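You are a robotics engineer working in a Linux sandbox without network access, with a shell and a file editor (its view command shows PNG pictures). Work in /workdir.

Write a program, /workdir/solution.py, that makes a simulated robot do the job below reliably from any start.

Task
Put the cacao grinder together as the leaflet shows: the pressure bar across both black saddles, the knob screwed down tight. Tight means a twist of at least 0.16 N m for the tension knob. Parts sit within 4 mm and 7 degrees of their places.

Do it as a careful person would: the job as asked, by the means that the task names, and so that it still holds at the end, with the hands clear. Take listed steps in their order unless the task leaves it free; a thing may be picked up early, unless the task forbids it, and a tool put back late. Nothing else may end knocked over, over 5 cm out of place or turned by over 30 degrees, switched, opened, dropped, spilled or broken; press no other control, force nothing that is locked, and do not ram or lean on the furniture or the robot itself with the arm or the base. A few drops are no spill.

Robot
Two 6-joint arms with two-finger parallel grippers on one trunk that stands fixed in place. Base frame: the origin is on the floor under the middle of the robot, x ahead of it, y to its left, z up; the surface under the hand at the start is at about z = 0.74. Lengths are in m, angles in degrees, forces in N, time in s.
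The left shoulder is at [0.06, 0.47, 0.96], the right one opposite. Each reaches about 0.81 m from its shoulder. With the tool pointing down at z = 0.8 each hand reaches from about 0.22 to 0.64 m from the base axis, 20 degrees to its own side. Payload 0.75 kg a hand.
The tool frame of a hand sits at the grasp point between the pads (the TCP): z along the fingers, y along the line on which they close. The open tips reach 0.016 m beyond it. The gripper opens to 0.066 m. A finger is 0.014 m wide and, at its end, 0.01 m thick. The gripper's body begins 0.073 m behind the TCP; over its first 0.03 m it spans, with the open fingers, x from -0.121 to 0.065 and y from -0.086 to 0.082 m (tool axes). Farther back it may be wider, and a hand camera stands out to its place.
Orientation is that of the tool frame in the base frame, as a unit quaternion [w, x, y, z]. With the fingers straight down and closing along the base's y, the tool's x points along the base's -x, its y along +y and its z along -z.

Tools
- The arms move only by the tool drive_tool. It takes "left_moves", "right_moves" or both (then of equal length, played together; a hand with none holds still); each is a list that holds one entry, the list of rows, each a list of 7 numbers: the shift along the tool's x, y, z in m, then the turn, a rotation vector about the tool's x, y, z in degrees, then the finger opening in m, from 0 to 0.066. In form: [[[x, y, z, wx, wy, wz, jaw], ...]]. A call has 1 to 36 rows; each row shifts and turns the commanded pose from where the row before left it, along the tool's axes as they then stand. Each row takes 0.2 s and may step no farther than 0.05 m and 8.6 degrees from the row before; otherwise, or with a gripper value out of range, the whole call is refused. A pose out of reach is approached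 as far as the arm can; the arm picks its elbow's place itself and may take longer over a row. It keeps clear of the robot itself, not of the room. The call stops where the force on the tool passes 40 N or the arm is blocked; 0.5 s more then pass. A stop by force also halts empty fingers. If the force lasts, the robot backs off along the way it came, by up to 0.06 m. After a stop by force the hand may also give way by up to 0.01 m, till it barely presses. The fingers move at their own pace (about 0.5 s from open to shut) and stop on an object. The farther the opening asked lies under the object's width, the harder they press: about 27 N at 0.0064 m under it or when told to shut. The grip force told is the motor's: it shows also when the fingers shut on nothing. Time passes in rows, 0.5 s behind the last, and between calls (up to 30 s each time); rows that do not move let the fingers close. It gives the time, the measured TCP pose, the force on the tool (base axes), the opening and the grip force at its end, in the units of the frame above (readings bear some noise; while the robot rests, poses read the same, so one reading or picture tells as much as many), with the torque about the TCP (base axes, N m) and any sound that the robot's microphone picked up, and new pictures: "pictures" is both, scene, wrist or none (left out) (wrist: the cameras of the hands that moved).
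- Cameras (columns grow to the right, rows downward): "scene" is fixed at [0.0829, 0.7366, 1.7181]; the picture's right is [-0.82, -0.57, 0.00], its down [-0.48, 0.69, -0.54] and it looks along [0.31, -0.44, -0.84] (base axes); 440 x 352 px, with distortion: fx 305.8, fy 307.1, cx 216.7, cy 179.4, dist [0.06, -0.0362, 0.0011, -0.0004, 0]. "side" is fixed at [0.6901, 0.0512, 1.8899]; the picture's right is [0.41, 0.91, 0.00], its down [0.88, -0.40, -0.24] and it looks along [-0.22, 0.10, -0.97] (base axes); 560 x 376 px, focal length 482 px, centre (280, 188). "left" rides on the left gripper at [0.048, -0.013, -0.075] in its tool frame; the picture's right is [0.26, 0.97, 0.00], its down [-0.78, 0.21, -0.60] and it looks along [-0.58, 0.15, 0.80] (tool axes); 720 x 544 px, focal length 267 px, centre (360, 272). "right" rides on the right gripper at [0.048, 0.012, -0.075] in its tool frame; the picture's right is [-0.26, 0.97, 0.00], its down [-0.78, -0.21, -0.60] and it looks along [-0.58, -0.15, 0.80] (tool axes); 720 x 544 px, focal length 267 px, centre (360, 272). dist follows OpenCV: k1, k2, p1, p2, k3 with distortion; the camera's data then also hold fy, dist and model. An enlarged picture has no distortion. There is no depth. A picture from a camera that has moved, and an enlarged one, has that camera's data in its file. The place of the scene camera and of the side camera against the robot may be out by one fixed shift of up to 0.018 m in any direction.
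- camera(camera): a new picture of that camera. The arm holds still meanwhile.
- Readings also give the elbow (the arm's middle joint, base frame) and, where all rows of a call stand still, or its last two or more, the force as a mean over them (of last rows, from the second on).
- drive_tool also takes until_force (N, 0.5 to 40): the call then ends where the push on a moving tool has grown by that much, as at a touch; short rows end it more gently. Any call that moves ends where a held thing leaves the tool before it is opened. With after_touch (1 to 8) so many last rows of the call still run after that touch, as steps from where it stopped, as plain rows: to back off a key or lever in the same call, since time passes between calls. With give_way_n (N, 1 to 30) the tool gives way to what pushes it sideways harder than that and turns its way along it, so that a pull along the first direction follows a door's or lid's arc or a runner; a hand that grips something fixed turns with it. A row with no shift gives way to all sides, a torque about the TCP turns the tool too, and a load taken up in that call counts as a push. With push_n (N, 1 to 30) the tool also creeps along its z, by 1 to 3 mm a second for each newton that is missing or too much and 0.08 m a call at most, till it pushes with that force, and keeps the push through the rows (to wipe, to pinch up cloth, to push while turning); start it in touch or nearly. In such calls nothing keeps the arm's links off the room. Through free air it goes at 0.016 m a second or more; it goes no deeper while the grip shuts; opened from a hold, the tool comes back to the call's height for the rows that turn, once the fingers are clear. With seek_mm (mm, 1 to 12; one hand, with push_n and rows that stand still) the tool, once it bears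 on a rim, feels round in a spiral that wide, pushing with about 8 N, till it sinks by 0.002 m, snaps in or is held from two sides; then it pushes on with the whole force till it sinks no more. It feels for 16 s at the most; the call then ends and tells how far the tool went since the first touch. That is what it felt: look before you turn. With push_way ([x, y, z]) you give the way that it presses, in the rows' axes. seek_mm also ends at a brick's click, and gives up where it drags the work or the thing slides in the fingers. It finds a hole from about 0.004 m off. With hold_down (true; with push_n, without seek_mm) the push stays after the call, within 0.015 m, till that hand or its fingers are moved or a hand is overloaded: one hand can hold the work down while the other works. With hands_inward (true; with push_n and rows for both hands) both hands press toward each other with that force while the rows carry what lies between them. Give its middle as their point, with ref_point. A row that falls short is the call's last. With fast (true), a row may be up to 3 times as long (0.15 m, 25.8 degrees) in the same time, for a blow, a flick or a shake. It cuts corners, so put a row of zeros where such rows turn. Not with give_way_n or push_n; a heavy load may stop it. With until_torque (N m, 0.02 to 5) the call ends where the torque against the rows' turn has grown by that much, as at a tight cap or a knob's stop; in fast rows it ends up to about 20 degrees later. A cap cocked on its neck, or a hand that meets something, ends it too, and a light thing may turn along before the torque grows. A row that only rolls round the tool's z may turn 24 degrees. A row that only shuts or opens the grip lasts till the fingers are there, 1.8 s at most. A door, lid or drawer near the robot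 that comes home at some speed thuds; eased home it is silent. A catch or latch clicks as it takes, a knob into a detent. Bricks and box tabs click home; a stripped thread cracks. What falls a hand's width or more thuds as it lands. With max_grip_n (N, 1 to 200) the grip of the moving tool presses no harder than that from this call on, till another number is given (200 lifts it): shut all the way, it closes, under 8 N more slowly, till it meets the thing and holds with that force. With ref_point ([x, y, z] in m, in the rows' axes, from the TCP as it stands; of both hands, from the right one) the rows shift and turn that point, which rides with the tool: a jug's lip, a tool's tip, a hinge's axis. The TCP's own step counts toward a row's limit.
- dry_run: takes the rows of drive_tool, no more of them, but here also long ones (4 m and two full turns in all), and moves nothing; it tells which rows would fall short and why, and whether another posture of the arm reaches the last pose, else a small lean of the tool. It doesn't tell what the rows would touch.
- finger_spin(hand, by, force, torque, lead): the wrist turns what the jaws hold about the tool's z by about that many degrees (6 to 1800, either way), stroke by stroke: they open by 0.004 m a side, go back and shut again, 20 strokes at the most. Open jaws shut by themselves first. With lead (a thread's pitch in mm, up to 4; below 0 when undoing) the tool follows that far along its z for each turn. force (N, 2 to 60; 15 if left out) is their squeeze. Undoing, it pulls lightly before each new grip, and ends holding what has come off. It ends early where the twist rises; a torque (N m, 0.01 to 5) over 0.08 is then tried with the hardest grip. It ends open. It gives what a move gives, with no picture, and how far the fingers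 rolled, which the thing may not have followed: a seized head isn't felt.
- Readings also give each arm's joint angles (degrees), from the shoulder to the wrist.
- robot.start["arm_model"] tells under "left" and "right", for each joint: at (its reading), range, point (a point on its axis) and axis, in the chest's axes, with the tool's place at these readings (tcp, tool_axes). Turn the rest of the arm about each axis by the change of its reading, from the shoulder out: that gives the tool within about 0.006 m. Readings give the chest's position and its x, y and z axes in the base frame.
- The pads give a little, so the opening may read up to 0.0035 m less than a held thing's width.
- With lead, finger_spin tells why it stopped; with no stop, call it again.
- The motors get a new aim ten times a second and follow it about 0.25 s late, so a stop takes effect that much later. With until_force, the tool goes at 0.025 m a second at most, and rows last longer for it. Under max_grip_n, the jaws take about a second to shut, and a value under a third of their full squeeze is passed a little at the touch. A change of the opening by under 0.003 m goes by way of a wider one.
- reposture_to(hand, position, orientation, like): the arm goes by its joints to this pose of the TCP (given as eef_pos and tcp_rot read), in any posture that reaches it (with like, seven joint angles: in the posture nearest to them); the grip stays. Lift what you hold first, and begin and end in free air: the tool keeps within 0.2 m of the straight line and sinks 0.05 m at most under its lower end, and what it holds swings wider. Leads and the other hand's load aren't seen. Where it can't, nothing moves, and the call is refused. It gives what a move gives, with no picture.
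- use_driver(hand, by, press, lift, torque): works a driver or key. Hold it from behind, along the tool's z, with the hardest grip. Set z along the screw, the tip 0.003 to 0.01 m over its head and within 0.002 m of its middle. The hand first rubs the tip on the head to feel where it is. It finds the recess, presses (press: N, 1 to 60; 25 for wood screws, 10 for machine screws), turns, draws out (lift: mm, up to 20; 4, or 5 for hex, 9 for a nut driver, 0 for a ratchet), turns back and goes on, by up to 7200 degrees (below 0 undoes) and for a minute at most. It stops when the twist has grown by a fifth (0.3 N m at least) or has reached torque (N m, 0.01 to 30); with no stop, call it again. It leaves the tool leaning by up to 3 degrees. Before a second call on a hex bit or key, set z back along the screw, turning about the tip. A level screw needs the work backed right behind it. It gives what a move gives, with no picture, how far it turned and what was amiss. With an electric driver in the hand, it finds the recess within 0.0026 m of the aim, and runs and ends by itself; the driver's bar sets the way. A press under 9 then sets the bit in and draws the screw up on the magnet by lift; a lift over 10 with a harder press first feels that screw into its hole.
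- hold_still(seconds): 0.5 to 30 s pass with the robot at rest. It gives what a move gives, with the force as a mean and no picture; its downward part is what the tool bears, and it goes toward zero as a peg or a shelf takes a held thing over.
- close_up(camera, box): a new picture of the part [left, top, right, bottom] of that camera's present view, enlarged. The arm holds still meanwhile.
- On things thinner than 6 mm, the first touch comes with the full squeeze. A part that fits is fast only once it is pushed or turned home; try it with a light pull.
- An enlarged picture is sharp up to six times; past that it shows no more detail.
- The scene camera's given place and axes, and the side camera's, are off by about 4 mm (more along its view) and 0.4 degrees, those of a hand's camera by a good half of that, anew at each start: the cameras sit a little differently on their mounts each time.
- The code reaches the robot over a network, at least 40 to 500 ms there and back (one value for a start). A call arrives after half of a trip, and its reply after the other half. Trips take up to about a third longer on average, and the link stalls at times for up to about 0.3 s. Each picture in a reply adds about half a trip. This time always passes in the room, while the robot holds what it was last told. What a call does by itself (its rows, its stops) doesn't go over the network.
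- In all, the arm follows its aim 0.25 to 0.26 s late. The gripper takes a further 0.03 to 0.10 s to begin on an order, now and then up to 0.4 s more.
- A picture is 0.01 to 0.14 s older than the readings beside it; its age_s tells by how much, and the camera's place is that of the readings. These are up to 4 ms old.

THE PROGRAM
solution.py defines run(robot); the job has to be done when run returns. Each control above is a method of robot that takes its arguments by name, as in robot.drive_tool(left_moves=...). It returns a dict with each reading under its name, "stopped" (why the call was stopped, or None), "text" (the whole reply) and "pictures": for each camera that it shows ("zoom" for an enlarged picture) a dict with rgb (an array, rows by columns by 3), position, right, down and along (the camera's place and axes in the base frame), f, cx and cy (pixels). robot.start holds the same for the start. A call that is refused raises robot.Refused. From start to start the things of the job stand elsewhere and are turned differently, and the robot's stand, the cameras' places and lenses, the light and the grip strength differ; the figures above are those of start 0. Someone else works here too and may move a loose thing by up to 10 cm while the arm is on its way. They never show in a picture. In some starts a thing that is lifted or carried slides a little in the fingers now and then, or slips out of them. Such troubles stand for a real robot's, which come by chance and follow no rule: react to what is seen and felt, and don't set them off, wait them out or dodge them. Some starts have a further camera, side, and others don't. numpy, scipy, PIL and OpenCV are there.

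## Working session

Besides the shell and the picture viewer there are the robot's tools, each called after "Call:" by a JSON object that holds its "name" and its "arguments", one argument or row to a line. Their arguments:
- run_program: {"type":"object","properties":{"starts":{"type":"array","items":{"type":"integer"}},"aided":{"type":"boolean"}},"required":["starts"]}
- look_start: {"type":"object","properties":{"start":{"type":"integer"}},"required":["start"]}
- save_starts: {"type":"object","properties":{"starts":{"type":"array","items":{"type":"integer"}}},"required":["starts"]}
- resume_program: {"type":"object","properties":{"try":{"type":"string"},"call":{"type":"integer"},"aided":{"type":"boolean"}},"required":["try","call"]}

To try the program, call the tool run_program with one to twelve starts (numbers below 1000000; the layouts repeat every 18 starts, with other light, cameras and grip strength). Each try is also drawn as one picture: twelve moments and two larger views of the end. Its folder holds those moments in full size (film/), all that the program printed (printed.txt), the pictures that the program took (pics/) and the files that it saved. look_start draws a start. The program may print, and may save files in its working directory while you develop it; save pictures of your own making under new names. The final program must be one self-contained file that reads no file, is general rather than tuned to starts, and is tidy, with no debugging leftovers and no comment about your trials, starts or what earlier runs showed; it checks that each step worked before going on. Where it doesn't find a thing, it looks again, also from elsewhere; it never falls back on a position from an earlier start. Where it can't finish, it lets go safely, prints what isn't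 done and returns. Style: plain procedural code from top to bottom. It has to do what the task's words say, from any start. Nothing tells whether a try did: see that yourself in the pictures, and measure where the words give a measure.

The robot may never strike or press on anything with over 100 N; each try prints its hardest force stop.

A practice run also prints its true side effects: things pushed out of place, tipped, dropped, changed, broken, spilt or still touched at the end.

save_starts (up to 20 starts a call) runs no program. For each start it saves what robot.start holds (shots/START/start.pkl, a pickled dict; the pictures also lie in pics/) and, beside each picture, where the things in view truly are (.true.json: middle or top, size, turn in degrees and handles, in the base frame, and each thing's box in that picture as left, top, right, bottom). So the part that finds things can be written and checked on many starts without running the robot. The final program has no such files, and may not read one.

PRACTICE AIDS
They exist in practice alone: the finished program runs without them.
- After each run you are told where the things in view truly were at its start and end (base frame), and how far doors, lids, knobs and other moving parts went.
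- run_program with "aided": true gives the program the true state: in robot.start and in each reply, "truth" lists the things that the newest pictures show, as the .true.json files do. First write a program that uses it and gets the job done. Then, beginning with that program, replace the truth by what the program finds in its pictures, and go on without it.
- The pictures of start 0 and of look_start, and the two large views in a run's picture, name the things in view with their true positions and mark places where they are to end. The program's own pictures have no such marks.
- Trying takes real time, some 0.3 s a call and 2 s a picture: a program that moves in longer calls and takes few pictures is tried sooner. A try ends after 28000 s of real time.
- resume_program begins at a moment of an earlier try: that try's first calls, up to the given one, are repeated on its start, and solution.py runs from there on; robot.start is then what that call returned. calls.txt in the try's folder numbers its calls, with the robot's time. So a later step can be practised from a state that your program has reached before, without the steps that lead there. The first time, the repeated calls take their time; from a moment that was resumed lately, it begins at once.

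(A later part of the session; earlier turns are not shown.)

```bash
cd /workdir && cat src/p7_plan.py
```

```text
# ---------------------------------------------------------------- room for the hand
# The room is a stack of height maps with 1 mm cells, in which everything is grown by each of the clearances.

MAP_CORNER, MAP_SIZE = np.array([0.08, -0.62]), np.array([840, 1680])
CLEARANCES = (20, 12, 8, 5, 3, 2, 1, 0, -1)
CRAMP = dict(zip(CLEARANCES, (0, 0.05, 0.2, 0.6, 1.6, 3.5, 8, 18, np.inf)))
SPARE = 9 * MM


def cells(points):
    return ((points[..., :2] - MAP_CORNER) / MM).astype(np.int32).clip(0, MAP_SIZE - 1)


def top_view(thing):
    """The map's cells around the thing, and its height in each, in tenths of a mm."""
    if "top" not in thing or thing["top"][0] is not thing["pose"]:
        rims = carry(thing["pose"], thing["shape"]["edges"][:, :3])
        low, high = cells(rims.min(0)), cells(rims.max(0)) + 1
        eye = middle(thing) + 200 * UP
        spots = (np.stack(np.mgrid[low[0]:high[0], low[1]:high[1]], -1) + 0.5) * MM + MAP_CORNER
        rays = np.dstack([spots, 0 * spots[..., 0]]).reshape(-1, 3) - eye
        depth = [first_hit(thing["shape"], thing["pose"], eye, part) for part in np.array_split(rays, len(rays) // 4000 + 1)]
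        heights = eye[2] * (1 - np.concatenate(depth).clip(0, 1)).reshape(spots.shape[:2])
        np.maximum.at(heights, tuple((cells(rims) - low).T), rims[:, 2])
        thing["top"] = thing["pose"], np.s_[low[0]:high[0], low[1]:high[1]], np.uint16(heights * 1e4)
    return thing["top"][1:]


def make_room(things, without=()):
    """The room among the things. The robot's stand and what lies well beyond the board count as taken."""
    board = named(things, "board")[0]
    corners = board["shape"]["corners"] - 2 * MM * np.sign(board["shape"]["corners"])
    outline = cv2.convexHull(cells(carry(board["pose"], corners))[:, ::-1].copy())
    surface = cv2.fillConvexPoly(np.full(MAP_SIZE, TABLE * 1e4, np.uint16), outline, BOARD_TOP * 1e4)
    tops = np.zeros(MAP_SIZE, np.uint16)
    for thing in things:
        if thing is not board and not any(thing is other for other in without):
            area, heights = top_view(thing)
            tops[area] = np.maximum(tops[area], heights)
    tops[:cells(np.array([0.2, 0]))[0]] = 8350
    tops[:, outline[..., 0].max() + 190:] = tops[outline[..., 1].max() + 170:] = 20000
    room = [np.maximum(tops, cv2.erode(surface, np.ones((3, 3))) + 5).ravel()]
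    for clearance, less in zip(CLEARANCES[-3::-1], CLEARANCES[-2::-1]):
        kernel = cv2.getStructuringElement(cv2.MORPH_ELLIPSE * (clearance != 2), (2 * (clearance - less) + 1,) * 2)
        tops, surface = cv2.dilate(tops, kernel), cv2.dilate(surface, kernel) if clearance <= 5 else surface
        room.insert(0, np.maximum(tops + 7 * clearance, surface + 12).ravel())
    return room


def clearance(room, points):
    """The clearance in mm of each set of points: 0 if they graze something, -1 if they lie inside it."""
    result = np.full(len(points), CLEARANCES[0])
    owner, where = np.repeat(np.arange(len(points)), points.shape[1]), cells(points).reshape(-1, 2)
    where, height = where[:, 0] * MAP_SIZE[1] + where[:, 1], points[..., 2].ravel() * 1e4
    for level, less in zip(room, CLEARANCES[1:]):
        hit = np.flatnonzero(height < level[where])
        owner, where, height = owner[hit], where[hit], height[hit]
        result[owner] = less
    return result


def skin(solids, spacing):
    """Points spread over the edges and faces of the solids."""
    points = []
    for solid in solids:
        rims = solid["edges"][:, :3]
        grid = np.meshgrid(*[np.linspace(a, b, int((b - a) / spacing) + 2) for a, b in zip(rims.min(0), rims.max(0))])
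        grid = np.stack(grid, -1).reshape(-1, 3)
        points += [solid["corners"], rims, grid[np.abs(depth_inside(solid, grid) - 0.3 * spacing) < 0.31 * spacing]]
    points = np.vstack(points)
    return np.float32(points[np.unique(np.round(points / spacing), axis=0, return_index=True)[1]])


def hand_skin():
    """Points on the shut hand, and by what share of the opening each moves along y."""
    grown = [hull((solid["corners"] + 4 * MM * np.sign(solid["corners"] - solid["corners"].mean(0))) / MM) for solid in HAND_BODY]
    palm = skin(grown[:3], 6 * MM)
    palm = palm[(palm[:, 2] > np.where(palm[:, 0] < -0.034, -0.09, -0.072)) & (np.abs(palm[:, 1]) < 0.04)]
    parts = [(palm, 0), (skin(grown[:5], 14 * MM), 0), (skin(grown[5:], 24 * MM), 0)]
    for side in (1, -1):
        fine, coarse = skin(finger(side, 0)[:1], 3 * MM), skin(finger(side, 0), 8 * MM)
        parts += [(points, side / 2) for points in (fine[fine[:, 2] > 0], coarse[coarse[:, 2] <= 0], finger(side, 0)[0]["corners"])]
    return np.float32(np.vstack([points for points, _ in parts])), np.concatenate([[share] * len(points) for points, share in parts])


HAND_POINTS, HAND_SHARES = hand_skin()


@functools.cache
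def hand_points(opening, shut=None):
    """Points on the hand at this opening (mm), and on the fingertips at a second one."""
    sets = [HAND_POINTS + np.outer(HAND_SHARES, [0, width * MM, 0]) for width in (opening, shut or opening)]
    return np.float32(np.vstack([sets[0], sets[1][HAND_POINTS[:, 2] > (0 if shut else 1)]]))


@functools.cache
def part_points(name):
    """Points on the part with its holes filled."""
    return skin([{**solid, "hole": None} for solid in SHAPES[name]["solids"]], max(4 * MM, SHAPES[name]["reach"] / 14))


def clearance_at(room, poses, points):
    poses = np.float32(poses)
    return np.concatenate([clearance(room, points @ part[:, :3, :3].transpose(0, 2, 1) + part[:, None, :3, 3])
                           for part in np.array_split(poses, len(poses) * len(points) // 200000 + 1)])


def forearm_clearance(room, arm, poses, q):
    """The clearance under the forearm, for tool poses and their joint angles."""
    heading, rise = np.radians(-arm["side"] * q[:, 0]), np.arctan2(UPPER_ARM[2], UPPER_ARM[0]) - np.radians(q[:, 1])
    out = np.stack([np.cos(heading), np.sin(heading), 0 * heading], 1)
    elbow = SHOULDER * [1, arm["side"], 1] + norm(UPPER_ARM) * (out * np.cos(rise)[:, None] + np.outer(np.sin(rise), UP))
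    line = np.linspace(elbow, poses[:, :3, 3] - HAND * poses[:, :3, 2], 12, axis=1)
    across = np.cross(out, UP)[:, None]
    return clearance(room, np.hstack([line - 0.042 * UP + k * across for k in (-0.026, 0, 0.026)]))


# ---------------------------------------------------------------- choosing grips
# A grip is the tool's pose in the part's frame. It is listed by its point of contact, the direction in which the
# fingers close, the part's width there, the least reach of the tips beyond the contact and a cost. Grips that cost
# MAKESHIFT or more only serve to fetch a part from an awkward place.

X, Y, Z = np.eye(3)
MAKESHIFT = 4
GRIPS = {
    "base": [((0, 0, 85), Y, 17.6, 9, 0)],
    "drum": [((0, 0, 43), Y, 31.5, 5, 0)],
    "ring": [((0, 0, 4), Y, 32, 1, 0), ((0, 0, 6), Y, 32, 1, 4)],
    "cradle": [((0, 0, 52), X, 45.5, 2.5, 0), ((16, 0, 52), Y, 25.8, 2.5, 1.5), ((0, 26, 53), X, 15.8, 2.5, 3)],
    "runner": [((0, 0, 0), Y, 52, 2.5, 0), ((0, 0, 8), Y, 52, 2.5, 2), ((17, 0, 0), Z, 32.6, 2.5, 1.5)],
    "saddle": [((0, 0, 32), Y, 15.8, 1, 0), ((14, 0, 32), Y, 15.8, 1, 1), ((0, 0, 32), X, 53.2, 1, 0.7),
               ((0, 0, 12), X, 53.2, 1, 4), ((0, 0, 32.2), Z, 11.5, 1, 4)],
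    "scraper": [((0, 0, 70), X, 42, 1, 0), ((0, 0, 70), Y, 13.6, 2.5, 0)]
               + [((0, 0, 70), rot(*skew) @ X, width, 1, 4 + (width - 42) / 4) for sign in (1, -1)
                  for skew, width in (((0, 20 * sign, 0), 45), ((0, 0, 17 * sign), 44), ((0, 0, 34 * sign), 46))]
               + [((0, 0, z), rot(y=skew) @ X, width, 1, 4 + abs(skew) / 20) for z in (20, 44)
                  for skew, width in ((0, 36.4), (20, 45), (-20, 45), (36, 57), (-36, 57))],
    "bar": [((0, 0, 5), Y, 22, 1, 0), ((22, 0, 5), Y, 22, 1, 0.6), ((50, 0, 5), Y, 22, 1, 4), ((22, 0, 5), Z, 10, 2.5, 4)],
    "seat": [((0, 0, 4), Y, 26, 1, 0), ((0, 0, 6), Y, 26, 1, 4)],
    "spring": [((0, 0, 10), Y, 18.4, 1, 0)],
    "knob": [((0, 0, 19), X, 37, 2.5, 0)],
}
# Where on the pad the contact lies: how far from its middle, how far from its tip, and at what cost.
TOUCHES = ((0, 9, 0), (0, 5, 0.15), (0, 2.5, 0.5), (0, 1, 1.2), (3.3, 1, 1.8), (-3.3, 1, 1.8))
PAD = np.array([3.4, 0, 16.4]) * MM
RELAY_COST = 5.0
STRETCH = (25, 40, 62), (3, 1.5, 0)  # elbow angles and their costs: a stretched arm moves in jerks
MASSES = {"drum": 0.93, "runner": 0.19, "cradle": 0.1}
LET_GO_ABOVE = {"drum": [4 * MM], "ring": [6 * MM], "runner": [0, 8 * MM]}  # where the shaft's tip would meet the palm
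# The tilts in which a part may be let go on the board, each with a cost and its period about the vertical.
LAY_DOWN = {
    "runner": [((0, 90, 0), 0, 180)], "cradle": [((0, 0, 0), 0, 180)], "bar": [((0, 0, 0), 0, 180), ((35, 0, 0), 4, 360)],
    "ring": [((0, 0, 0), 0, 1), ((30, 0, 0), 4, 360)], "seat": [((0, 0, 0), 0, 1), ((35, 0, 0), 4, 360)],
    "spring": [((0, 0, 0), 0, 1), ((15, 0, 0), 4, 360)], "knob": [((0, 0, 0), 0, 72), ((180, 0, 0), 0, 72)],
    "saddle": [((0, 0, 0), 0, 180), ((90, 0, 0), 0, 360), ((0, 90, 0), 1, 360), ((70, 0, 0), 4, 360)],
    "scraper": [((85.6, 0, 0), 0, 360), ((0, 87.5, 0), 1, 360), ((85.6, 0, 0), 4, 360), ((70, 0, 0), 5, 360)],
}


@functools.cache
def symmetries(name):
    period = {"cradle": 180, "saddle": 180, "scraper": 180, "bar": 180, "knob": 72}.get(name, 15)
    turns = [turn(z=yaw) for yaw in range(0, 360, period)]
    flip = nudge(np.r_[0, 0, 0, np.pi, 0, 0], SHAPES[name]["middle"])
    return np.array(turns + [T @ flip for T in turns if name in ("ring", "runner", "bar", "seat", "spring")])


@functools.cache
def grips_of(name):
    """The grips in which the hand touches the part only with its pads; those of a family are turned alike."""
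    found, shape = {}, SHAPES[name]
    angles = np.arange(0, 360, 15 if name == "drum" else 7.5)
    for (point, axis, width, least, cost), sign, angle in itertools.product(GRIPS[name], (1, -1), angles):
        family = hash((*axis.round(2) * sign, angle // 15))
        R = swing(Y, axis) @ rot(y=angle) @ rot(z=90 - 90 * sign)
        for aside, depth, extra in (touch for touch in TOUCHES if touch[1] >= least):
            grip = frame(R, np.array(point) * MM - R @ (PAD + np.array([aside, 0, -depth]) * MM))
            key = min(map(tuple, (np.round(symmetries(name) @ grip, 4) + 0.0).reshape(-1, 16).tolist()))
            if key not in found:
                points = carry(grip, hand_points(width + 2.4))
                points = points[norm(points - shape["middle"], axis=1) < shape["reach"] + MM]
                clear = all((depth_inside(solid, points) < -0.9 * MM).all() for solid in shape["solids"])
                found[key] = clear and (grip, width * MM, cost + extra, family, cost >= MAKESHIFT)
    return dict(zip(("pose", "width", "cost", "family", "makeshift"), map(np.array, zip(*filter(None, found.values())))))


def strain(q):
    """A cost for joint angles near their limits; infinite beyond them."""
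    margin = np.minimum(q - LOWEST, HIGHEST - q)
    return np.where(within_limits(q), (np.maximum(1 - np.nan_to_num(margin) / 12, 0) ** 2).sum(-1) * 3, np.inf)


def hold_costs(arms, room, name, grips, poses, lift, shunned=()):
    """For each pose of the part, each arm and each grip: the cost of holding it there and this much higher.

    Also gives which of the part's symmetries has that cost. A hand turned like a shunned one costs more."""
    turned, widths = symmetries(name)[:, None] @ grips["pose"], grips["width"]
    best, which = np.full((len(poses), len(arms), len(widths)), np.inf), np.zeros((len(poses), len(arms), len(widths)), int)
    for index, pose in enumerate(poses):
        downward = pose[2, :3] @ turned[..., :3, :3]
        twins, kinds = np.nonzero((downward[..., 2] < -0.3) & (np.abs(downward[..., 1]) < 0.55))
        tools = pose @ turned[twins, kinds]
        joints = [rough_joints(arm, tools) for arm in arms]
        costs = np.array([np.maximum(strain(q), strain(rough_joints(arm, shift(z=lift) @ tools))) for arm, q in zip(arms, joints)])
        costs += np.interp(tools[:, 2, 2], (-1, -0.69, -0.3), (0, 0.7, 9)) + 8 * tools[:, 2, 1] ** 2
        costs += np.interp(np.nan_to_num(joints)[..., 2], *STRETCH)
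        costs += sum(4 * ((tools * tool)[:, :3, :3].sum((1, 2)) > 2.85) for tool in shunned)
        for width in set(widths):
            own = np.flatnonzero((widths[kinds] == width) & np.isfinite(costs.min(0)))
            if len(own):
                points = hand_points(round((width + SPARE) / MM), round(width / MM))
                costs[:, own] += [CRAMP[free] for free in clearance_at(room, tools[own], points)]
        for k, (arm, q, cost) in enumerate(zip(arms, joints, costs)):
            own = np.flatnonzero(np.isfinite(cost))
            cost[own] += np.where(forearm_clearance(room, arm, tools[own], q[own]) < 20, np.inf, 0)
            order = own[np.argsort(-cost[own])]
            best[index, k, kinds[order]], which[index, k, kinds[order]] = cost[order], twins[order]
    return best, which


def pick_costs(arms, things, thing):
    """For each arm and each grip: the cost of taking the thing where it lies, and the symmetry for it."""
    name, room = thing["name"], make_room(things, [thing])
    lift = lift_to_clear(room, name, thing["pose"]) + 0.02
    costs, twins = hold_costs(arms, room, name, grips_of(name), [thing["pose"]], lift, thing.get("failed grips", ()))
    return costs[0] + grips_of(name)["cost"], twins[0]


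def lift_to_clear(room, name, pose):
    """How far the part must be raised from this pose to be above all that stands around it."""
    lifts = np.arange(0, 0.25, 2 * MM)
    return lifts[np.argmax(clearance_at(room, [shift(z=lift) @ pose for lift in lifts], part_points(name)) >= 3)]


def free_places(arms, room, board, name):
    """Poses, spread over the board, in which the part would stand clear of everything, and their costs."""
    shape, places, costs = SHAPES[name], [], []
    spots = np.stack(np.mgrid[-0.41:0.42:0.015, -0.17:0.18:0.015], -1).reshape(-1, 2)
    spots = carry(board["pose"], np.column_stack([spots, 0 * spots[:, 0]]))
    around = np.float32([(r * np.cos(a), r * np.sin(a), 0.01) for r in (0.03, 0.05, 0.08) for a in np.arange(12) * np.pi / 6])
    roomy = np.mean([clearance(room, spots[:, None] + step) for step in around[:, None]], axis=0)
    far = np.max([norm(spots - SHOULDER * [1, arm["side"], 1], axis=1) for arm in arms], axis=0)
    roomy -= 40 * np.maximum(far - 0.65, 0).clip(0, 0.1)
    for tilt, cost, period in LAY_DOWN[name]:
        for yaw in range(0, period, 15 if name == "cradle" else 30):
            height, count = (BOARD_TOP, 14) if cost < MAKESHIFT else (BOARD_TOP + 4 * MM, 5)
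            poses = np.repeat([resting(shape, rot(z=yaw) @ rot(*tilt), (0, 0), height)], len(spots), 0)
            outline = carry(poses[0], shape["corners"])
            outline = spots[:, None] + outline + 12 * MM * unit(outline * [1, 1, 0])
            poses[:, :2, 3] += spots[:, :2]
            free = clearance_at(room, shift(z=1.5 * MM) @ poses, part_points(name)[::3])
            good = (free >= 8) & ((surface_at(board, outline) == BOARD_TOP).mean(1) > (0.6 if name == "cradle" else 0.99))
            chosen = []
            for i in np.argsort(-free - roomy, kind="stable"):
                if good[i] and (not chosen or norm(spots[chosen] - spots[i], axis=1).min() > (0.025 if name == "cradle" else 0.05)):
                    chosen.append(i)
            places += list(poses[chosen[:count]])
            costs += [cost] * len(chosen[:count])
    return places, np.array(costs)


def best_of_families(grips, costs, count=40):
    """The cheapest grips, one of a family."""
    order = np.argsort(costs)[:np.isfinite(costs).sum()]
    return order[np.sort(np.unique(grips["family"][order], return_index=True)[1])][:count]


def seat_costs(arms, things, thing, goals):
    """The poses in which the thing may be let go over the goals, how high each is, and the costs of holding it there."""
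    name, grips, room = thing["name"], grips_of(thing["name"]), make_room(things, [thing])
    drops = np.repeat(LET_GO_ABOVE.get(name, [0]), len(goals))
    targets = [shift(z=drop) @ goal for drop, goal in zip(drops, itertools.cycle(goals))]
    costs, twins = hold_costs(arms, room, name, grips, targets, lift_to_clear(room, name, targets[0]) + 0.012)
    costs[..., grips["makeshift"]] = np.inf
    if name == "knob":  # a slanting hand can turn it only a little way
        costs += np.interp(np.degrees(np.arccos(-grips["pose"][:, 2, 2].clip(-1, 1))), (0, 25, 60), (0, 5, 25))
    return targets, drops, costs + (drops - drops[0])[:, None, None] / (3 * MM), twins


def plan_move(arms, things, thing, later=None):
    """The best way to begin bringing the thing to its seat, directly or by way of the board.

    Given the things as they will stand later, it is only put within easy reach for then."""
    goals = seats(thing["name"], later or things)[0]
    if thing["name"] == "drum":
        return plan_drum(arms, things, thing, goals[0])
    name, grips = thing["name"], grips_of(thing["name"])
    pick, pick_twins = pick_costs(arms, things, thing)
    targets, drops, costs, twins = seat_costs(arms, later or things, thing, goals)
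    onward = np.zeros(len(drops))
    if (later or (pick + costs).min() > RELAY_COST + 2) and np.isfinite(pick.min()) and np.isfinite(costs.min()):
        used = np.unique(np.concatenate([best_of_families(grips, each) for each in (*pick, *(costs.min(0) + grips["cost"]))]))
        grips, room = {key: column[used] for key, column in grips.items()}, make_room(things + (later or []), [thing])
        places, lay = free_places(arms, room, named(things, "board")[0], name)
        more, more_twins = hold_costs(arms, room, name, grips, places, 0.03)
        pick, pick_twins, targets = pick[:, used], pick_twins[:, used], targets + places
        costs, twins = np.vstack([costs[..., used], more]), np.vstack([twins[..., used], more_twins])
        onward = np.r_[onward, np.full(len(places), np.inf)]
        for _ in range(3):
            again = (more + (costs + onward[:, None, None]).min(0) + grips["cost"]).min((1, 2), initial=np.inf)
            onward[len(drops):] = RELAY_COST + lay + np.where(lay < MAKESHIFT, again, again.min(initial=np.inf) + RELAY_COST)
        onward[:len(drops)] = np.inf if later else 0
    total = pick + costs + onward[:, None, None]
    target, k, kind = np.unravel_index(total.argmin(), total.shape)
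    return {"cost": total.min(), "arm": arms[k], "thing": thing, "grip": grips["pose"][kind], "width": grips["width"][kind],
            "from": thing["pose"] @ symmetries(name)[pick_twins[k, kind]], "final": target < len(drops),
            "to": targets[target] @ symmetries(name)[twins[target, k, kind]], "drop": drops[target] if target < len(drops) else 0}


def heavy_path(arm, start, places, hold):
    """Joint angles that take the drum, turned as at start, through the places, and its last pose; or None.

    The shoulder can't raise the drum far out. There the elbow works alone, and the slanting hand swings round the
    drum's axis to make up for the wrist's arc."""
    arm = {**arm, "load": MASSES["drum"]}
    way = np.sign(np.cross(places[0] - SHOULDER * [1, arm["side"], 1], (start @ inv(hold))[:3, 2])[2]) or 1
    turns = np.array([frame(rot(z=way * yaw) @ start[:3, :3]) for yaw in np.arange(0, 180, 0.5)])
    path, index, shoulder = [], 0, None
    for place in places:
        joints = rough_joints(arm, frame(p=place) @ turns @ inv(hold))
        if path and overloaded(arm, path[-1]):
            index = max(index - 16, 0)
            index += np.argmax(joints[index:, 1] > shoulder - 0.05)
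            if not joints[index, 1] > shoulder - 0.05:
                return None
        if not within_limits(joints[index]):
            return None
        shoulder = joints[index, 1]
        path.append(joints_for(arm, frame(p=place) @ turns[index] @ inv(hold)))
    return path, frame(p=places[-1]) @ turns[index]


def drum_places(room, start, goal):
    """The drum's way straight up from start and across, till it hangs above the goal."""
    top = goal[:3, 3] + (lift_to_clear(room, "drum", goal) + 0.012) * UP
    corner = np.r_[start[:2, 3], top[2]]
    return np.vstack([np.linspace(start[:3, 3], corner, 22), np.linspace(corner, top, 14)[1:]])


def plan_drum(arms, things, drum, goal):
    """The grip in which the drum is easiest to carry to the goal."""
    room, best, drop = make_room(things, [drum]), {"cost": np.inf, "thing": drum}, LET_GO_ABOVE["drum"][0]
    goal = shift(z=drop) @ goal
    places = drum_places(room, drum["pose"], goal)
    places = np.vstack([places, np.linspace(places[-1], goal[:3, 3], 14)[1:]])
    grips = zip(*(grips_of("drum")[key] for key in ("pose", "width", "cost")))
    for arm, (grip, width, cost), twin in itertools.product(arms, grips, symmetries("drum")):
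        start = drum["pose"] @ twin
        if 20 < np.degrees(np.arccos(-grip[2, 2])) < 50 and within_limits(rough_joints(arm, start @ grip)):
            path, end = heavy_path(arm, start, places, inv(grip)) or (None, None)
            if path:
                steps = np.abs(np.diff(path, axis=0))
                cost += strain(np.array(path)).max() + 3 * (1 + grip[2, 2]) + steps[:, 3:].sum() / 200 + steps.max() / 10
                cost += max(60 - min(q[2] for q in path), 0) / 12
                if cost < best["cost"]:
                    cost += CRAMP[clearance_at(room, [tool_pose(arm, q) for q in path], hand_points(41)).min()]
                if cost < best["cost"]:
                    best = {"cost": cost, "arm": arm, "thing": drum, "grip": grip, "width": width, "from": start,
                            "final": True, "to": end, "drop": drop}
    return best


def seats(name, things):
    """The poses in the grinder at which a part of this kind is still missing, and the thing that they ride on."""
    base = named(things, "base")[0]
    done = [thing for thing in things if thing.get("seated")]
    if name in ("runner", "saddle", "scraper"):
        carrier = named(done, "cradle")[0]
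        spot = {"runner": shift(50.6 * MM, 0, 21.2 * MM) @ turn(y=90), "saddle": shift(50.6 * MM, 0, 25.2 * MM),
                "scraper": shift(0, 62.7 * MM, -3.2 * MM) @ turn(z=90)}[name]
        poses = [carrier["pose"] @ turn(z=yaw) @ spot for yaw in (0, 180)]
        return [T for T in poses if all(gap(T, other["pose"])[0] > 0.05 for other in named(done, name))], carrier
    height = {"drum": 74, "ring": 124, "cradle": 91, "bar": 154, "seat": 164 + 28 * len(named(done, "seat")),
              "spring": 172, "knob": 208}[name]
    return [base["pose"] @ shift(z=height * MM) @ turn(z=yaw) for yaw in range(0, 72 if name == "knob" else 1, 18)], base


STEPS = ("drum", "ring", "cradle", "runner", "runner", "saddle", "saddle", "scraper", "scraper", "bar", "seat", "spring",
         "seat", "knob")


def loose(things, *names):
    return [thing for thing in named(things, *(names or STEPS)) if not thing.get("seated")]


def foreseen(things, name):
    """The things as they will stand when the first part of this kind is due."""
    for step in STEPS[:STEPS.index(name)]:
        for part in loose(things, step)[:1]:
            seated = {**part, "pose": seats(step, things)[0][0], "seated": True}
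            things = [seated if thing is part else thing for thing in things]
    return things


def plan_fetch(arms, things):
    """The move for a part that is much easier to get at now than when it is due, or None."""
    for thing in loose(things, "ring", *STEPS[3:]):
        later = foreseen(things, thing["name"])
        then = pick_costs(arms, later, thing)[0].min()
        if then > RELAY_COST + 3 and pick_costs(arms, things, thing)[0].min() < min(then - 3, 30):
            plan = plan_move(arms, things, thing, later)
            if np.isfinite(plan["cost"]):
                return plan
    return None


def hardship(arms, things, parts):
    """How hard it is to get at these parts, to reach the runners' seats and to work over the shaft."""
    later, runner = foreseen(things, "runner"), make_thing("runner", np.eye(4))
    costs = [seat_costs(arms, later, runner, [goal])[2].min() for goal in seats("runner", later)[0]]
    costs += [min(pick_costs(arms, each, part)[0].min() for each in (things, foreseen(things, part["name"]))) for part in parts]
    stretch = norm((named(things, "base")[0]["pose"][:3, 3] - SHOULDER)[:2])
    return np.minimum(costs, 100).sum() + 200 * max(stretch - 0.51, 0)


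def plan_pull(arms, things):
    """Where to pull the base, if it bars the way to parts behind it or stands too far out.

    Gives the things as they will then stand, those that are in the way, and the tool's pose on the shaft or None."""
    base, arm = named(things, "base")[0], arms[0]
    near = [part for part in loose(things, "ring", *STEPS[3:]) if norm(middle(part) - middle(base)) < 0.27]
    parts = [part for part in near if pick_costs(arms, things, part)[0].min() > 9]
    best, room = (hardship(arms, things, parts), (things, [], None)), make_room(things, [base])
    tools = (base["pose"] @ symmetries("base")[:, None] @ grips_of("base")["pose"]).reshape(-1, 4, 4)
    tools = tools[(np.abs(tools[:, 2, 2] + 0.58) < 0.14) & np.isfinite(strain(rough_joints(arm, tools)))]
    for distance, heading in itertools.product((0.045, 0.065, 0.085, 0.105), range(120, 211, 15)):
        if best[0] < 10 + 100 * distance:
            break
        way = rot(z=heading) @ X * distance
        steps = np.array([frame(p=share * way) for share in (0.25, 0.5, 0.75, 1)])
        hit = [thing for thing in all_but(things, base) if any(depth_inside(base["shape"]["solids"][0], carry(
            inv(step @ base["pose"]) @ thing["pose"], thing["shape"]["edges"][::5, :3])).max() > -5 * MM for step in steps)]
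        if len(loose(hit, "ring", *STEPS[3:])) == len(hit):
            pulls = np.array([strain(rough_joints(arm, step @ tools)) + [CRAMP[free] for free in clearance_at(
                room, step @ tools, hand_points(36))] for step in (np.eye(4), shift(z=0.04), steps[-1])]).max(0)
            pulls += 4 * (tools[:, :3, 1] @ unit(way)) ** 2 + 4 * np.maximum(tools[:, 2, 2] + 0.6, 0)
            later = [{**base, "pose": steps[-1] @ base["pose"]} if thing is base else thing for thing in things]
            cost = 10 + 100 * distance + 6 * len(hit) + pulls.min()
            if cost < best[0]:
                best = min(best, (cost + hardship(arms, later, parts), (later, hit, tools[pulls.argmin()])), key=lambda pair: pair[0])
    return best[1]


def pressing_poses(thing):
    """Poses of the shut hand in which its fingertips touch a level spot on top of the thing."""
    area, heights = top_view(thing)
    level = (heights > 0) & (heights - cv2.erode(heights, np.ones((7, 7)), borderValue=0) < 20)
    spots = np.argwhere(level[::6, ::6]) * 6
    points = np.column_stack([(spots + [area[0].start, area[1].start]) * MM + MAP_CORNER, heights[tuple(spots.T)] / 1e4])
    turns = np.array([frame(rot(z=heading) @ rot(y=-tilt) @ DOWN @ rot(z=spin)) for heading in range(-90, 91, 10)
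                      for tilt in (15, 25, 35, 40, 45, 50) for spin in (-30, 0, 30, 150, 180, 210)])
    tips = PAD - np.outer(np.sign(turns[:, 2, 0]), 5 * MM * X)
    return (np.array([frame(p=point) for point in points]).reshape(-1, 1, 4, 4) @ turns @ [frame(p=-tip) for tip in tips]).reshape(-1, 4, 4)


def pressing_costs(arm, room, tools):
    q = rough_joints(arm, tools)
    costs = strain(q) + np.interp(np.nan_to_num(q)[:, 2], *STRETCH) + 2 * tools[:, 2, 1] ** 2 + 2 * (1 + tools[:, 2, 2])
    own = np.flatnonzero(np.isfinite(costs))
    costs[own] += [CRAMP[free] for free in clearance_at(room, tools[own], hand_points(0))]
    return costs


def plan_drag(arms, things, thing):
    """How to draw a part that can't be gripped where it lies to a better place, with the fingertips pressed on it.

    Gives the arm, the tool's pose at the touch and the shifts along the way; or None."""
    name, room, board = thing["name"], make_room(things, [thing]), named(things, "board")[0]
    legs = [np.outer(np.arange(1, 5) / 100, rot(z=heading) @ X) for heading in range(0, 360, 15)]
    ways = np.array([[frame(p=step) for step in (0 * X, *first, *first[-1] + second)] for first in legs
                     for second in legs[::2] + [0 * first] if first[0] @ second[0] > -1e-6])
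    free = np.array([clearance_at(room, way @ shift(z=2 * MM) @ thing["pose"], part_points(name)) for way in ways])
    good = (free >= min(free[0, 0], 1)).all(1)
    ways, ends, best = ways[good], middle(thing) + ways[good, -1, :3, 3], (np.inf, None)
    grip_costs = hold_costs(arms, room, name, grips_of(name), ways[:, -1] @ thing["pose"], 0.03)[0] + grips_of(name)["cost"]
    way_costs = grip_costs.min((1, 2), initial=40) + 4 / (2 + free[good, 2:].min(1)) + 40 * norm(ends - middle(thing), axis=1)
    way_costs += 2 * (surface_at(board, ends) != surface_at(board, middle(thing)))
    tools = pressing_poses(thing)
    for arm in arms:
        touching = pressing_costs(arm, room, tools) + strain(rough_joints(arm, shift(z=0.03) @ tools))
        chosen = np.argsort(touching)[:np.isfinite(touching).sum()][:300]
        for way, cost in zip(ways, way_costs + 30 * norm((ends - SHOULDER * [1, arm["side"], 1])[:, :2], axis=1)):
            if len(chosen) and cost < best[0]:
                along = [pressing_costs(arm, room, step @ tools[chosen]) for step in way[2::2]]
                costs = cost + np.mean([touching[chosen], *along], axis=0)
                best = min(best, (costs.min(), (arm, tools[chosen[costs.argmin()]], way)), key=lambda pair: pair[0])
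    return best[1]
```

```bash
cd /workdir && sed -n 308,368p src/p8_act.py; cat dev/t18.py; cat dev/common.py | head -120
```

```text
    square_on = frame(swing(grip[:3, 1], plan["grip"][:3, 1]) @ grip[:3, :3])
    square_on[:3, 3] = carry(grip, PAD) - square_on[:3, :3] @ PAD
    square_on = square_on @ shift(y=(plan["grip"][:3, 3] - square_on[:3, 3]) @ square_on[:3, 1])
    arm["hold"], arm["held"], arm["load"] = inv(square_on), thing, MASSES.get(thing["name"], 0.02)
    arm["taken from"], arm["unladen habit"] = thing["pose"], arm["habit"]
    if thing["name"] != "drum":
        move_vertically(arm, shift(z=hover[2, 3] - tool[2, 3]) @ tool, 0.25)
    return None if holds(arm) else "slipped"


def above(arm, target, height):
    """The tool's pose that holds the part this high above the target.

    A round part keeps its present turn. A saddle keeps out from the cradle's hub till its legs are past it."""
    if arm["held"]["name"] in ROUND:
        target = target @ turn(z=rotvec(inv(target) @ tool_pose(arm) @ arm["hold"])[2])
    out = np.interp(height, (0.02, 0.028), (0.6 * MM, 3 * MM)) if arm["held"]["name"] == "saddle" else 0
    return frame(p=height * UP + out * arm["outward"]) @ target @ inv(arm["hold"])


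def height_above(arm, target, point):
    return -offset(arm, above(arm, target, 0), point)[2]


def lower(arm, target, point, lag=np.inf):
    """Lowers the held part toward the target in short steps, till it is there or catches. Gives the height left.

    High above the target it counts as caught as soon as it lags this far behind."""
    heights, habit, halts = [np.inf, height_above(arm, target, point)], arm["habit"], 0
    while True:
        aim = max(heights[-1] - 9 * MM, 0)
        through = move_vertically(arm, above(arm, target, aim), 0.12)
        heights.append(height_above(arm, target, point))
        there = heights[-1] < (3 if aim == 0 else 1.2) * MM
        halts = halts + 1 if heights[-2] - heights[-1] < 2 * MM or heights[-3] - heights[-1] < 9 * MM else 0
        caught = halts > (0 if push(arm) > 8.5 else 2) or aim > 0.018 and heights[-1] - aim > lag
        if not through or there or caught:
            arm["habit"] = habit
            return heights[-1]


def feel_in(arm):
    """Lets the held part feel for its hole with a light push, and pushes it home."""
    down = read_pose(arm, arm["reply"])[:3, :3].T @ -UP
    take_readings(arm, arm["robot"].drive_tool(**{arm["hand"] + "_moves": [[[0.0] * 6 + [arm["jaw"]]] * 2]},
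                                               push_n=8, seek_mm=4, push_way=down.tolist()))
    sync(arm, arm["q"])


def astray(arm, target, point):
    return norm(offset(arm, above(arm, target, 0), point)[:2])


def work_in(arm, target, point, lift):
    """Lowers the held part onto its seat from this high. Where it catches, it is aimed anew or feels its way."""
    height = lower(arm, target, point)
    if height > lift - 0.012 and astray(arm, target, point) > 1.5 * MM:
        move_vertically(arm, above(arm, target, height + 5 * MM), 0.15)
        settle(arm, above(arm, target, height + 3 * MM), point, 0.7 * MM, 2 * MM, yaw=2)
        height = lower(arm, target, point)
    while height > 3 * MM and holds(arm):
from common import *
ims=[]
for calls in ((161,167),(173,179),(938,944)):
    V,things,more=looks('045_start57',*calls); views=[v[1] for v in V]
    board=named(things,'board')[0]; spot=more['point']-0.01*UP
    share,T=identify('seat',spot,0.006+SHAPES['seat']['reach'],views,board,all_but(things))
    for v in views:
        s1,T1=fit_lying(SHAPES['seat'],T,[v],board,[],3*MM); print(calls,v['hand'],round(share,2),round(s1,2),d6(T1@inv(T),T[:3,3]),v['q'].round(),round(v['f']/norm(v['pose'][:3,3]-spot)/1000,1))
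        im=draw(v,[(SHAPES['seat'],T)],most=300,r=1.3); ims.append(im[120:420,200:520])
cv2.imwrite('/tmp/a.png',np.vstack([np.hstack(ims[::2]),np.hstack(ims[1::2])])[...,::-1])
import sys,glob,pickle,json,time,os
os.environ.setdefault('OPENBLAS_NUM_THREADS','1')
sys.path.insert(0,'/workdir/dev')
from mont import montage
def _load(g,upto='q'):
    for f in sorted(glob.glob('/workdir/src/p*.py')):
        if os.path.basename(f)<upto: exec(compile(open(f).read(),f,'exec'),g)
_load(globals())
np.set_printoptions(precision=3,suppress=True,linewidth=200)
def draw(view,scene,blockers=(),im=None,col=(255,0,255),most=1500,r=1):
    im=view['rgb'].copy() if im is None else im
    P,t,o,ol=seen_edges(view,scene,list(blockers)+view.get('blockers',[]),most)
    for u,k in zip(project(view,P),ol): cv2.circle(im,(int(u[0]*16),int(u[1]*16)),int(r*12),col if k else (0,255,255),-1,cv2.LINE_AA,4)
    return im
def survey(s):
    f=sorted(glob.glob(f'/workdir/runs/*_start{s}/survey.pkl'))[0]
    V,E,T=pickle.load(open(f,'rb'))
    arms={h:{'hand':h,'side':1 if h=='left' else -1,'errors':USUAL_ERRORS.copy(),'eye':E[h],'load':0.0} for h in E}
    views=[]
    for i,(h,q,o,p) in enumerate(V):
        sv=lambda p:solve(arms[h]['side'],make_view(p)['pose']@inv(E[h]))
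        arms[h]['q']=q+sv(p)-sv(V[i-i%3][3]); arms[h]['opening']=o; views.append(hand_view(arms[h],p))
    for a in arms.values():
        own=[v for v in views[::3] if v['arm'] is a]; find_fingers(a,own)
        for v in views: place_view(v)
        balance_colours(a,own)
    return arms,views
sys.path.insert(0,'/workdir')
def truth(s):
    T={}
    for f in glob.glob(f'/workdir/shots/{s%18}/pics/*.true.json'):
        for t in json.load(open(f))['things']: T[(t['name'],tuple(t['centre']))]=t
    return sorted(T.values(),key=lambda t:t['name'])
def big_truth(s):
    T={t['name'].split()[-1]:t for t in truth(s)}
    return [{'name':n,'shape':SHAPES[n],'pose':frame(rot(z=T[n]['yaw']),(*T[n]['centre'][:2],0.754))} for n in('base','drum','cradle')]

def calibrated(s):
    arms,views=survey(s); E,P=pickle.load(open(f'/workdir/dev/cal/{s}.pkl','rb')); things=big_truth(s)+[make_thing('board',None)]
    for h in arms: arms[h]['errors']=E[h]
    for t,T in zip(things,P): t['pose']=T
    for v in views: place_view(v)
    return arms,views,things

def small_truth(s,things):
    T0=big_truth(s); A=np.array([t['pose'][:2,3] for t in T0]); B=np.array([t['pose'][:2,3] for t in things[:3]])
    a,b=A-A.mean(0),B-B.mean(0); th=np.degrees(np.arctan2((a[:,0]*b[:,1]-a[:,1]*b[:,0]).sum(),(a*b).sum())); R=rot(z=th)
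    M=frame(R,np.r_[B.mean(0),0]-R@np.r_[A.mean(0),0])
    return [(t['name'].split()[-1],carry(M,t['centre']),t) for t in truth(s) if t['name'].split()[-1] in('ring','seat','spring','knob','runner','saddle','scraper','bar','holder','rest')]

def layout(s):
    E,P=pickle.load(open(f'/workdir/dev/cal/{s}.pkl','rb'))
    arms=[{'hand':h,'side':1 if h=='left' else -1,'errors':E[h],'load':0.0} for h in('left','right')]
    things=[{'name':n,'pose':T,'shape':sh or SHAPES[n]} for n,T,sh in pickle.load(open(f'/workdir/dev/cal/things{s}.pkl','rb'))]
    TR=small_truth(s,things); b=named(things,'board')[0]
    things=[x for x in things if x['name'] not in('spring','runner') or min(norm(middle(x)-c) for n,c,t in TR if n==x['name'])<0.012]
    for n,c,t in TR:
        if min([norm(middle(x)-c) for x in named(things,n)],default=9)>0.015:
            R=rot(z=t['yaw'])@(rot(y=90) if n=='runner' else np.eye(3)); things.append(make_thing(n,frame(R,c-R@SHAPES[n]['middle'])))
    for x in things:
        if x['name'] in GRIPS and x['name'] not in('drum','cradle'):
            sh=x['shape']; R=x['pose'][:3,:3]; N=ConvexHull(sh['corners']).equations[:,:3]@R.T; n=N[N[:,2].argmin()]
            if n[2]<-0.99: R=swing(n,-UP)@R
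            low=carry(x['pose'],sh['corners']); sf=surface_at(b,low[low[:,2].argmin()])
            if abs(low[:,2].min()-sf)<0.005: x['pose']=resting(sh,R,middle(x),sf)
            if x['name']=='bar': x['pose']=resting(sh,swing(R[:,2],UP*np.sign(R[2,2]))@R,middle(x),surface_at(b,middle(x)))
            low=carry(x['pose'],sh['corners']); x['pose']=shift(z=max(0,(surface_at(b,low)-low[:,2]).max()))@x['pose']
    return arms,things

def case(path):
    V,things,more=pickle.load(open(glob.glob('/workdir/runs/'+path+'*')[0],'rb'))
    for t in things: t.setdefault('shape',SHAPES.get(t['name']))
    views=[{**v,'rgb':cv2.imdecode(v['jpg'],1),'blurred':{},'blockers':[(fingers(round(v['opening']/MM),1.0),v['tool'])]} for v in V]
    return views,things,more
def d6(T,p=None):
    p=np.zeros(3) if p is None else p
    return f'{((carry(T,p)-p)*1000).round(1)} {rotvec(T).round(1)}'
def rectify(view,T,z,xs,ys,px=0.1):
    X,Y=np.meshgrid(np.arange(*xs,px),np.arange(*ys,px)); P=carry(T,np.dstack([X,Y,0*X+z])*MM); u=project(view,P).astype(np.float32)
    im=cv2.remap(view['rgb'],u[...,0],u[...,1],cv2.INTER_CUBIC)
    for x in range(int(xs[0]),int(xs[1])): cv2.line(im,(int((x-xs[0])/px),0),(int((x-xs[0])/px),14 if x%5==0 else 6),(255,0,0) if x else (0,0,255),1)
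    for y in range(int(ys[0]),int(ys[1])): cv2.line(im,(0,int((y-ys[0])/px)),(14 if y%5==0 else 6,int((y-ys[0])/px)),(255,0,0) if y else (0,0,255),1)
    return im
def topview(things,title='',px=2.2):
    im=np.full((int(560/px),int(1200/px),3),150,np.uint8); P=lambda c:np.int32(np.stack([(0.82-c[:,1])*1000/px,(0.8-c[:,0])*1000/px],1))
    col={'board':(120,170,120),'base':(240,240,240),'drum':(70,70,70),'cradle':(160,90,40),'scraper':(40,40,220),'seat':(0,200,240),'holder':(90,150,200),'rest':(90,150,200),'ring':(255,255,255),'bar':(210,210,210),'leaflet':(200,230,230),'runner':(110,90,110),'spring':(255,0,255)}
    for t in sorted(things,key=lambda t:(t['name']!='board',middle(t)[2])):
        for so in t['shape']['solids']: cv2.fillConvexPoly(im,cv2.convexHull(P(carry(t['pose'],so['corners']))),col.get(t['name'],(20,20,20)))
    for k in(1,-1): cv2.circle(im,tuple(P(np.array([[0.06,0.47*k]]))[0].tolist()),int(600/px),(0,0,0),1)
    cv2.putText(im,str(title),(5,20),0,.7,(0,255,255),2); return im

def looks(run,*calls):
    V=[]
    for c in calls:
        v,things,more=case(f'{run}/cases/{c:03d}_look')
        for x in v: g,vi=more['tone'][x['hand']=='right']; x['arm']={'grey':g,'vivid':vi,'hand':x['hand']}
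        V.append(v)
    return V,things,more

def surveyed(run,k=0):
    V,E=pickle.load(open(sorted(glob.glob(f'/workdir/runs/{run}*/cases/*_survey.pkl'))[k],'rb'))
    arms={h:{'hand':h,'side':1 if h=='left' else -1,'errors':USUAL_ERRORS.copy(),'eye':E[h],'load':0.0} for h in E}
    views=[place_view({**v,'rgb':cv2.imdecode(v['jpg'],1),'blurred':{},'arm':arms[v['hand']]}) for v in V]; n=len(V)//3
    wide,sharp=views[:n],views[n:]; arms=list(arms.values())
    cp=sorted(glob.glob(f'/workdir/runs/{run}*/cp/*.pkl'),key=lambda f:int(os.path.basename(f)[:-4]))
    A,things,_,_=pickle.load(open(cp[0],'rb'))
    for a,b in zip(arms,A): a.update(b)
    for t in things: t.setdefault('shape',SHAPES.get(t['name']))
    for v in views: place_view(v)
    return arms,wide,sharp,things

def cp(run,call=None):
    fs=sorted(glob.glob(f'/workdir/runs/{run}/cp/*.pkl'),key=lambda f:int(os.path.basename(f)[:-4]))
    A,things,more,_=pickle.load(open(fs[0] if call is None else f'/workdir/runs/{run}/cp/{call}.pkl','rb'))
    for t in things: t.setdefault('shape',SHAPES.get(t['name']))
    return A,things
```

```bash
cd /workdir && sed -n 95,216p src/p3_fit.py; grep -n "bar" runs/045_start68/log.txt | tail -22 | cut -c1-200
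```

```text
    line = pixels[:, None] + steps[:, None] * normals[:, None]
    along = np.stack([normals[:, 1], -normals[:, 0]], 1)[:, None] * (1.5 + stride)
    strips = np.stack([sample(image, line + k * along) for k in (-1, 0, 1)])
    slopes = strips[:, :, 2:] - strips[:, :, :-2]
    mean = slopes.mean(0)
    strength = np.sqrt((mean ** 2).mean(2)) - 0.7 * np.sqrt(((slopes - mean) ** 2).mean((0, 3)))
    unrest = cv2.blur(np.sqrt((slopes ** 2).mean((0, 3))), (5, 1))
    left, mid, right = strength[:, 7:-9], strength[:, 8:-8], strength[:, 9:-7]
    peak = np.maximum(mid - 0.9 * np.minimum(unrest[:, 2:-14], unrest[:, 14:-2]), 0)
    peak *= (mid >= left) & (mid > right) & in_picture(view, line[:, 9:-9], 1)
    offsets = steps[9:-9] + stride * np.clip(0.5 * (left - right) / np.minimum(left - 2 * mid + right, -1e-9), -1, 1)
    best = np.argsort(-peak, 1)[:, :3]
    peak = np.take_along_axis(peak, best, 1)
    return np.take_along_axis(offsets, best, 1), peak ** 2 / (peak ** 2 + 0.055 ** 2)


def nudge(step, pivot):
    """The motion for a small step (shift, then rotation vector in radians) about the pivot."""
    R = rot(*np.degrees(step[3:]))
    return frame(R, pivot + step[:3] - R @ pivot)


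def spread(shifts, turns, axes=np.eye(3)):
    """The information matrix of a pose that is known to so many mm and degrees along the given axes."""
    info = np.zeros((6, 6))
    info[:3, :3] = axes @ np.diag(np.broadcast_to(np.array(shifts) * MM, 3) ** -2.0) @ axes.T
    info[3:, 3:] = axes @ np.diag(np.broadcast_to(np.radians(turns), 3) ** -2.0) @ axes.T
    return info


def edge_slopes(view, points, normals, pivot):
    """How each point moves along its image normal with a small step of the scene about the pivot."""
    R, eye = view["pose"][:3, :3], view["pose"][:3, 3]
    local = (points - eye) @ R
    pull = np.column_stack([normals, -(normals * local[:, :2]).sum(1) / local[:, 2]]) * (view["f"] / local[:, 2:]) @ R.T
    return np.hstack([pull, np.cross(points - pivot, pull)])


def fit(views, scene, prior, reach, blockers=(), start=None, pivot=None, most=400):
    """Moves the scene as one body until its edges lie on the pictures' edges.

    reach is how far off (m) an edge may be at first. Gives the motion, the share of edges found and the
    information matrix of the result about the pivot."""
    motion = np.eye(4) if start is None else start
    pivot = carry(scene[0][1], scene[0][0]["middle"]) if pivot is None else pivot
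    pixel = min(norm(pivot - view["pose"][:3, 3]) / view["f"] for view in views)
    reach, share, info = max(reach / pixel, 4.0), 0.0, prior
    while True:
        found = []
        for view in views:
            placed = [(shape, motion @ T) for shape, T in scene]
            points, tangents, _, _ = seen_edges(view, placed, list(blockers) + view.get("blockers", []), most)
            if len(points) >= 8:
                pixels, normals = image_normals(view, points, tangents)
                offsets, strengths = find_edges(view, pixels, normals, reach)
                targets = (pixels * normals).sum(1)[:, None] + offsets
                found.append((view, carry(inv(motion), points), normals, targets, strengths))
        if not found:
            return motion, 0.0, prior
        for width in np.maximum(reach * np.array([0.5, 0.4, 0.3, 0.22, 0.16]), 0.9):
            centre = carry(motion, pivot)
            info = prior.copy()
            pull = -prior @ np.r_[centre - pivot, np.radians(rotvec(motion))]
            support = []
            for view, points, normals, targets, strengths in found:
                points = carry(motion, points)
                miss = targets - (project(view, points) * normals).sum(1)[:, None]
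                weights = strengths * np.exp(-0.5 * (miss / width) ** 2)
                weights *= 0.12 / width ** 2 / (weights.sum(1, keepdims=True) + 0.3)
                slopes = edge_slopes(view, points, normals, centre)
                info += slopes.T @ (slopes * weights.sum(1, keepdims=True))
                pull += slopes.T @ (weights * miss).sum(1)
                support.append((strengths * np.exp(-0.5 * (miss / max(1.3, 0.25 * MM / pixel)) ** 2)).max(1))
            motion = nudge(np.linalg.solve(info, pull), centre) @ motion
            share = np.concatenate(support).mean()
        if reach <= 4:
            return motion, share, info
        reach = max(reach * 0.42, 4.0)


def edge_maps(view, scale):
    """For eight directions, how clearly the shrunken picture has an edge across that direction."""
    if ("maps", scale) not in view["blurred"]:
        small = cv2.resize(blurred(view, 0.8), None, fx=1 / scale, fy=1 / scale, interpolation=cv2.INTER_AREA)
        gx, gy = cv2.Sobel(small, -1, 1, 0) / 4, cv2.Sobel(small, -1, 0, 1) / 4
        xx, xy, yy = (cv2.GaussianBlur(product.mean(2), (0, 0), 0.8) for product in (gx * gx, gx * gy, gy * gy))
        total, angles = xx + yy, np.arange(8) * np.pi / 4
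        maps = [((xx - yy) * np.cos(a) + 2 * xy * np.sin(a)) / (total + 0.08 ** 2) for a in angles]
        maps = np.maximum(np.array(maps, np.float32), 0) ** 2
        view["blurred"]["maps", scale] = np.pad(maps, ((0, 0), (60, 62), (60, 62)), constant_values=0.1)
    return view["blurred"]["maps", scale]


def slide_search(view, scene, reach, blockers=(), count=1):
    """Slides the scene's edges over the picture by up to reach (m). Gives the best (score, motion) pairs."""
    points, tangents, _, _ = seen_edges(view, scene, list(blockers) + view.get("blockers", []), 250)
    if len(points) < 8:
        return []
    pixels, normals = image_normals(view, points, tangents)
    middle = points.mean(0)
    depth = carry(inv(view["pose"]), middle)[2]
    scale = int(np.clip(np.ptp(pixels, axis=0).max() / 70, 1, 6))
    span = int(min(reach / depth * view["f"] / scale + 1, 60))
    maps = edge_maps(view, scale)[:, 60 - span:, 60 - span:]
    cells = np.round((pixels + 0.5) / scale - 0.5).astype(int)
    ways = np.round(np.arctan2(normals[:, 1], normals[:, 0]) / (np.pi / 8)).astype(int) % 8
    score = np.zeros((2 * span + 1, 2 * span + 1), np.float32)
    for way, (x, y) in zip(ways.tolist(), cells.tolist()):
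        score += maps[way, y:y + 2 * span + 1, x:x + 2 * span + 1]
    score /= len(cells)
    ys, xs = np.nonzero(score >= cv2.dilate(score, np.ones((5, 5))))
    results = []
    for i in np.argsort(-score[ys, xs])[:count]:
        slide = np.array([xs[i] - span, ys[i] - span, 0]) * scale * depth / view["f"]
        results.append((score[ys[i], xs[i]], frame(p=view["pose"][:3, :3] @ slide)))
    return results


def best_fit(views, scene, prior, reach, blockers):
    """The better of two fits, from where the scene is and from where it slides best: the motion and the share."""
    starts = [np.eye(4)] + [slide for _, slide in slide_search(views[0], scene, 2 * reach, blockers)]
    return max((fit(views, scene, prior, reach, blockers, start)[:2] for start in starts), key=lambda found: found[1])
858:[1489 2199] INSPECT [335. 109. 740.] ['bar'] -> [('bar', array([334., 121., 767.]), np.float64(0.52))]
860:[1489 2199] DRAG PLAN bar [334. 121. 767.] ('left', -15, array([63., 12.,  5.]), [[-28.0, 28.0], [-28.0, 28.0]])
862:[1493 2214]   lying bar [-0.1 -3.3  0.9] [ 1.5 -0.9  0.4] vs flat [ 0.  0. -0.] [-0. -0.  0.] 0.35
874:[1514 2241] FOUND ['bar [334  89] 0.45'] missing []
880:[1526 2261] INSPECT [334.  89. 740.] ['bar'] -> []
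885:[1538 2275] INSPECT [332.  82. 740.] ['bar'] -> []
891:[1552 2292] INSPECT [347. 445. 740.] ['bar'] -> []
898:[1566 2308] INSPECT [341. 205. 740.] ['bar'] -> []
903:[1578 2325] INSPECT [350. 559. 740.] ['bar'] -> []
908:[1590 2339] INSPECT [332. 532. 740.] ['bar'] -> []
913:[1602 2353] INSPECT [350. 646. 740.] ['bar'] -> []
919:[1614 2366] INSPECT [341. 304. 740.] ['bar'] -> []
924:[1626 2381] INSPECT [344. 325. 740.] ['bar'] -> []
937:[1771 2540] FOUND ['bar [ 481 -172] 0.43'] missing []
944:[1785 2585] INSPECT [ 481. -172.  740.] ['bar'] -> []
952:[1799 2613] INSPECT [473. 688. 740.] ['bar'] -> []
957:[1811 2627] INSPECT [554. 685. 740.] ['bar'] -> []
963:[1823 2641] INSPECT [590. 682. 740.] ['bar'] -> []
969:[1835 2656] INSPECT [674. 682. 740.] ['bar'] -> []
976:[1849 2679] INSPECT [ 659. -167.  740.] ['bar'] -> []
982:[1863 2700] INSPECT [335. 106. 740.] ['bar'] -> [('bar', array([335., 126., 766.]), np.float64(0.52))]
983:[1863 2700] GAVE UP bar
```

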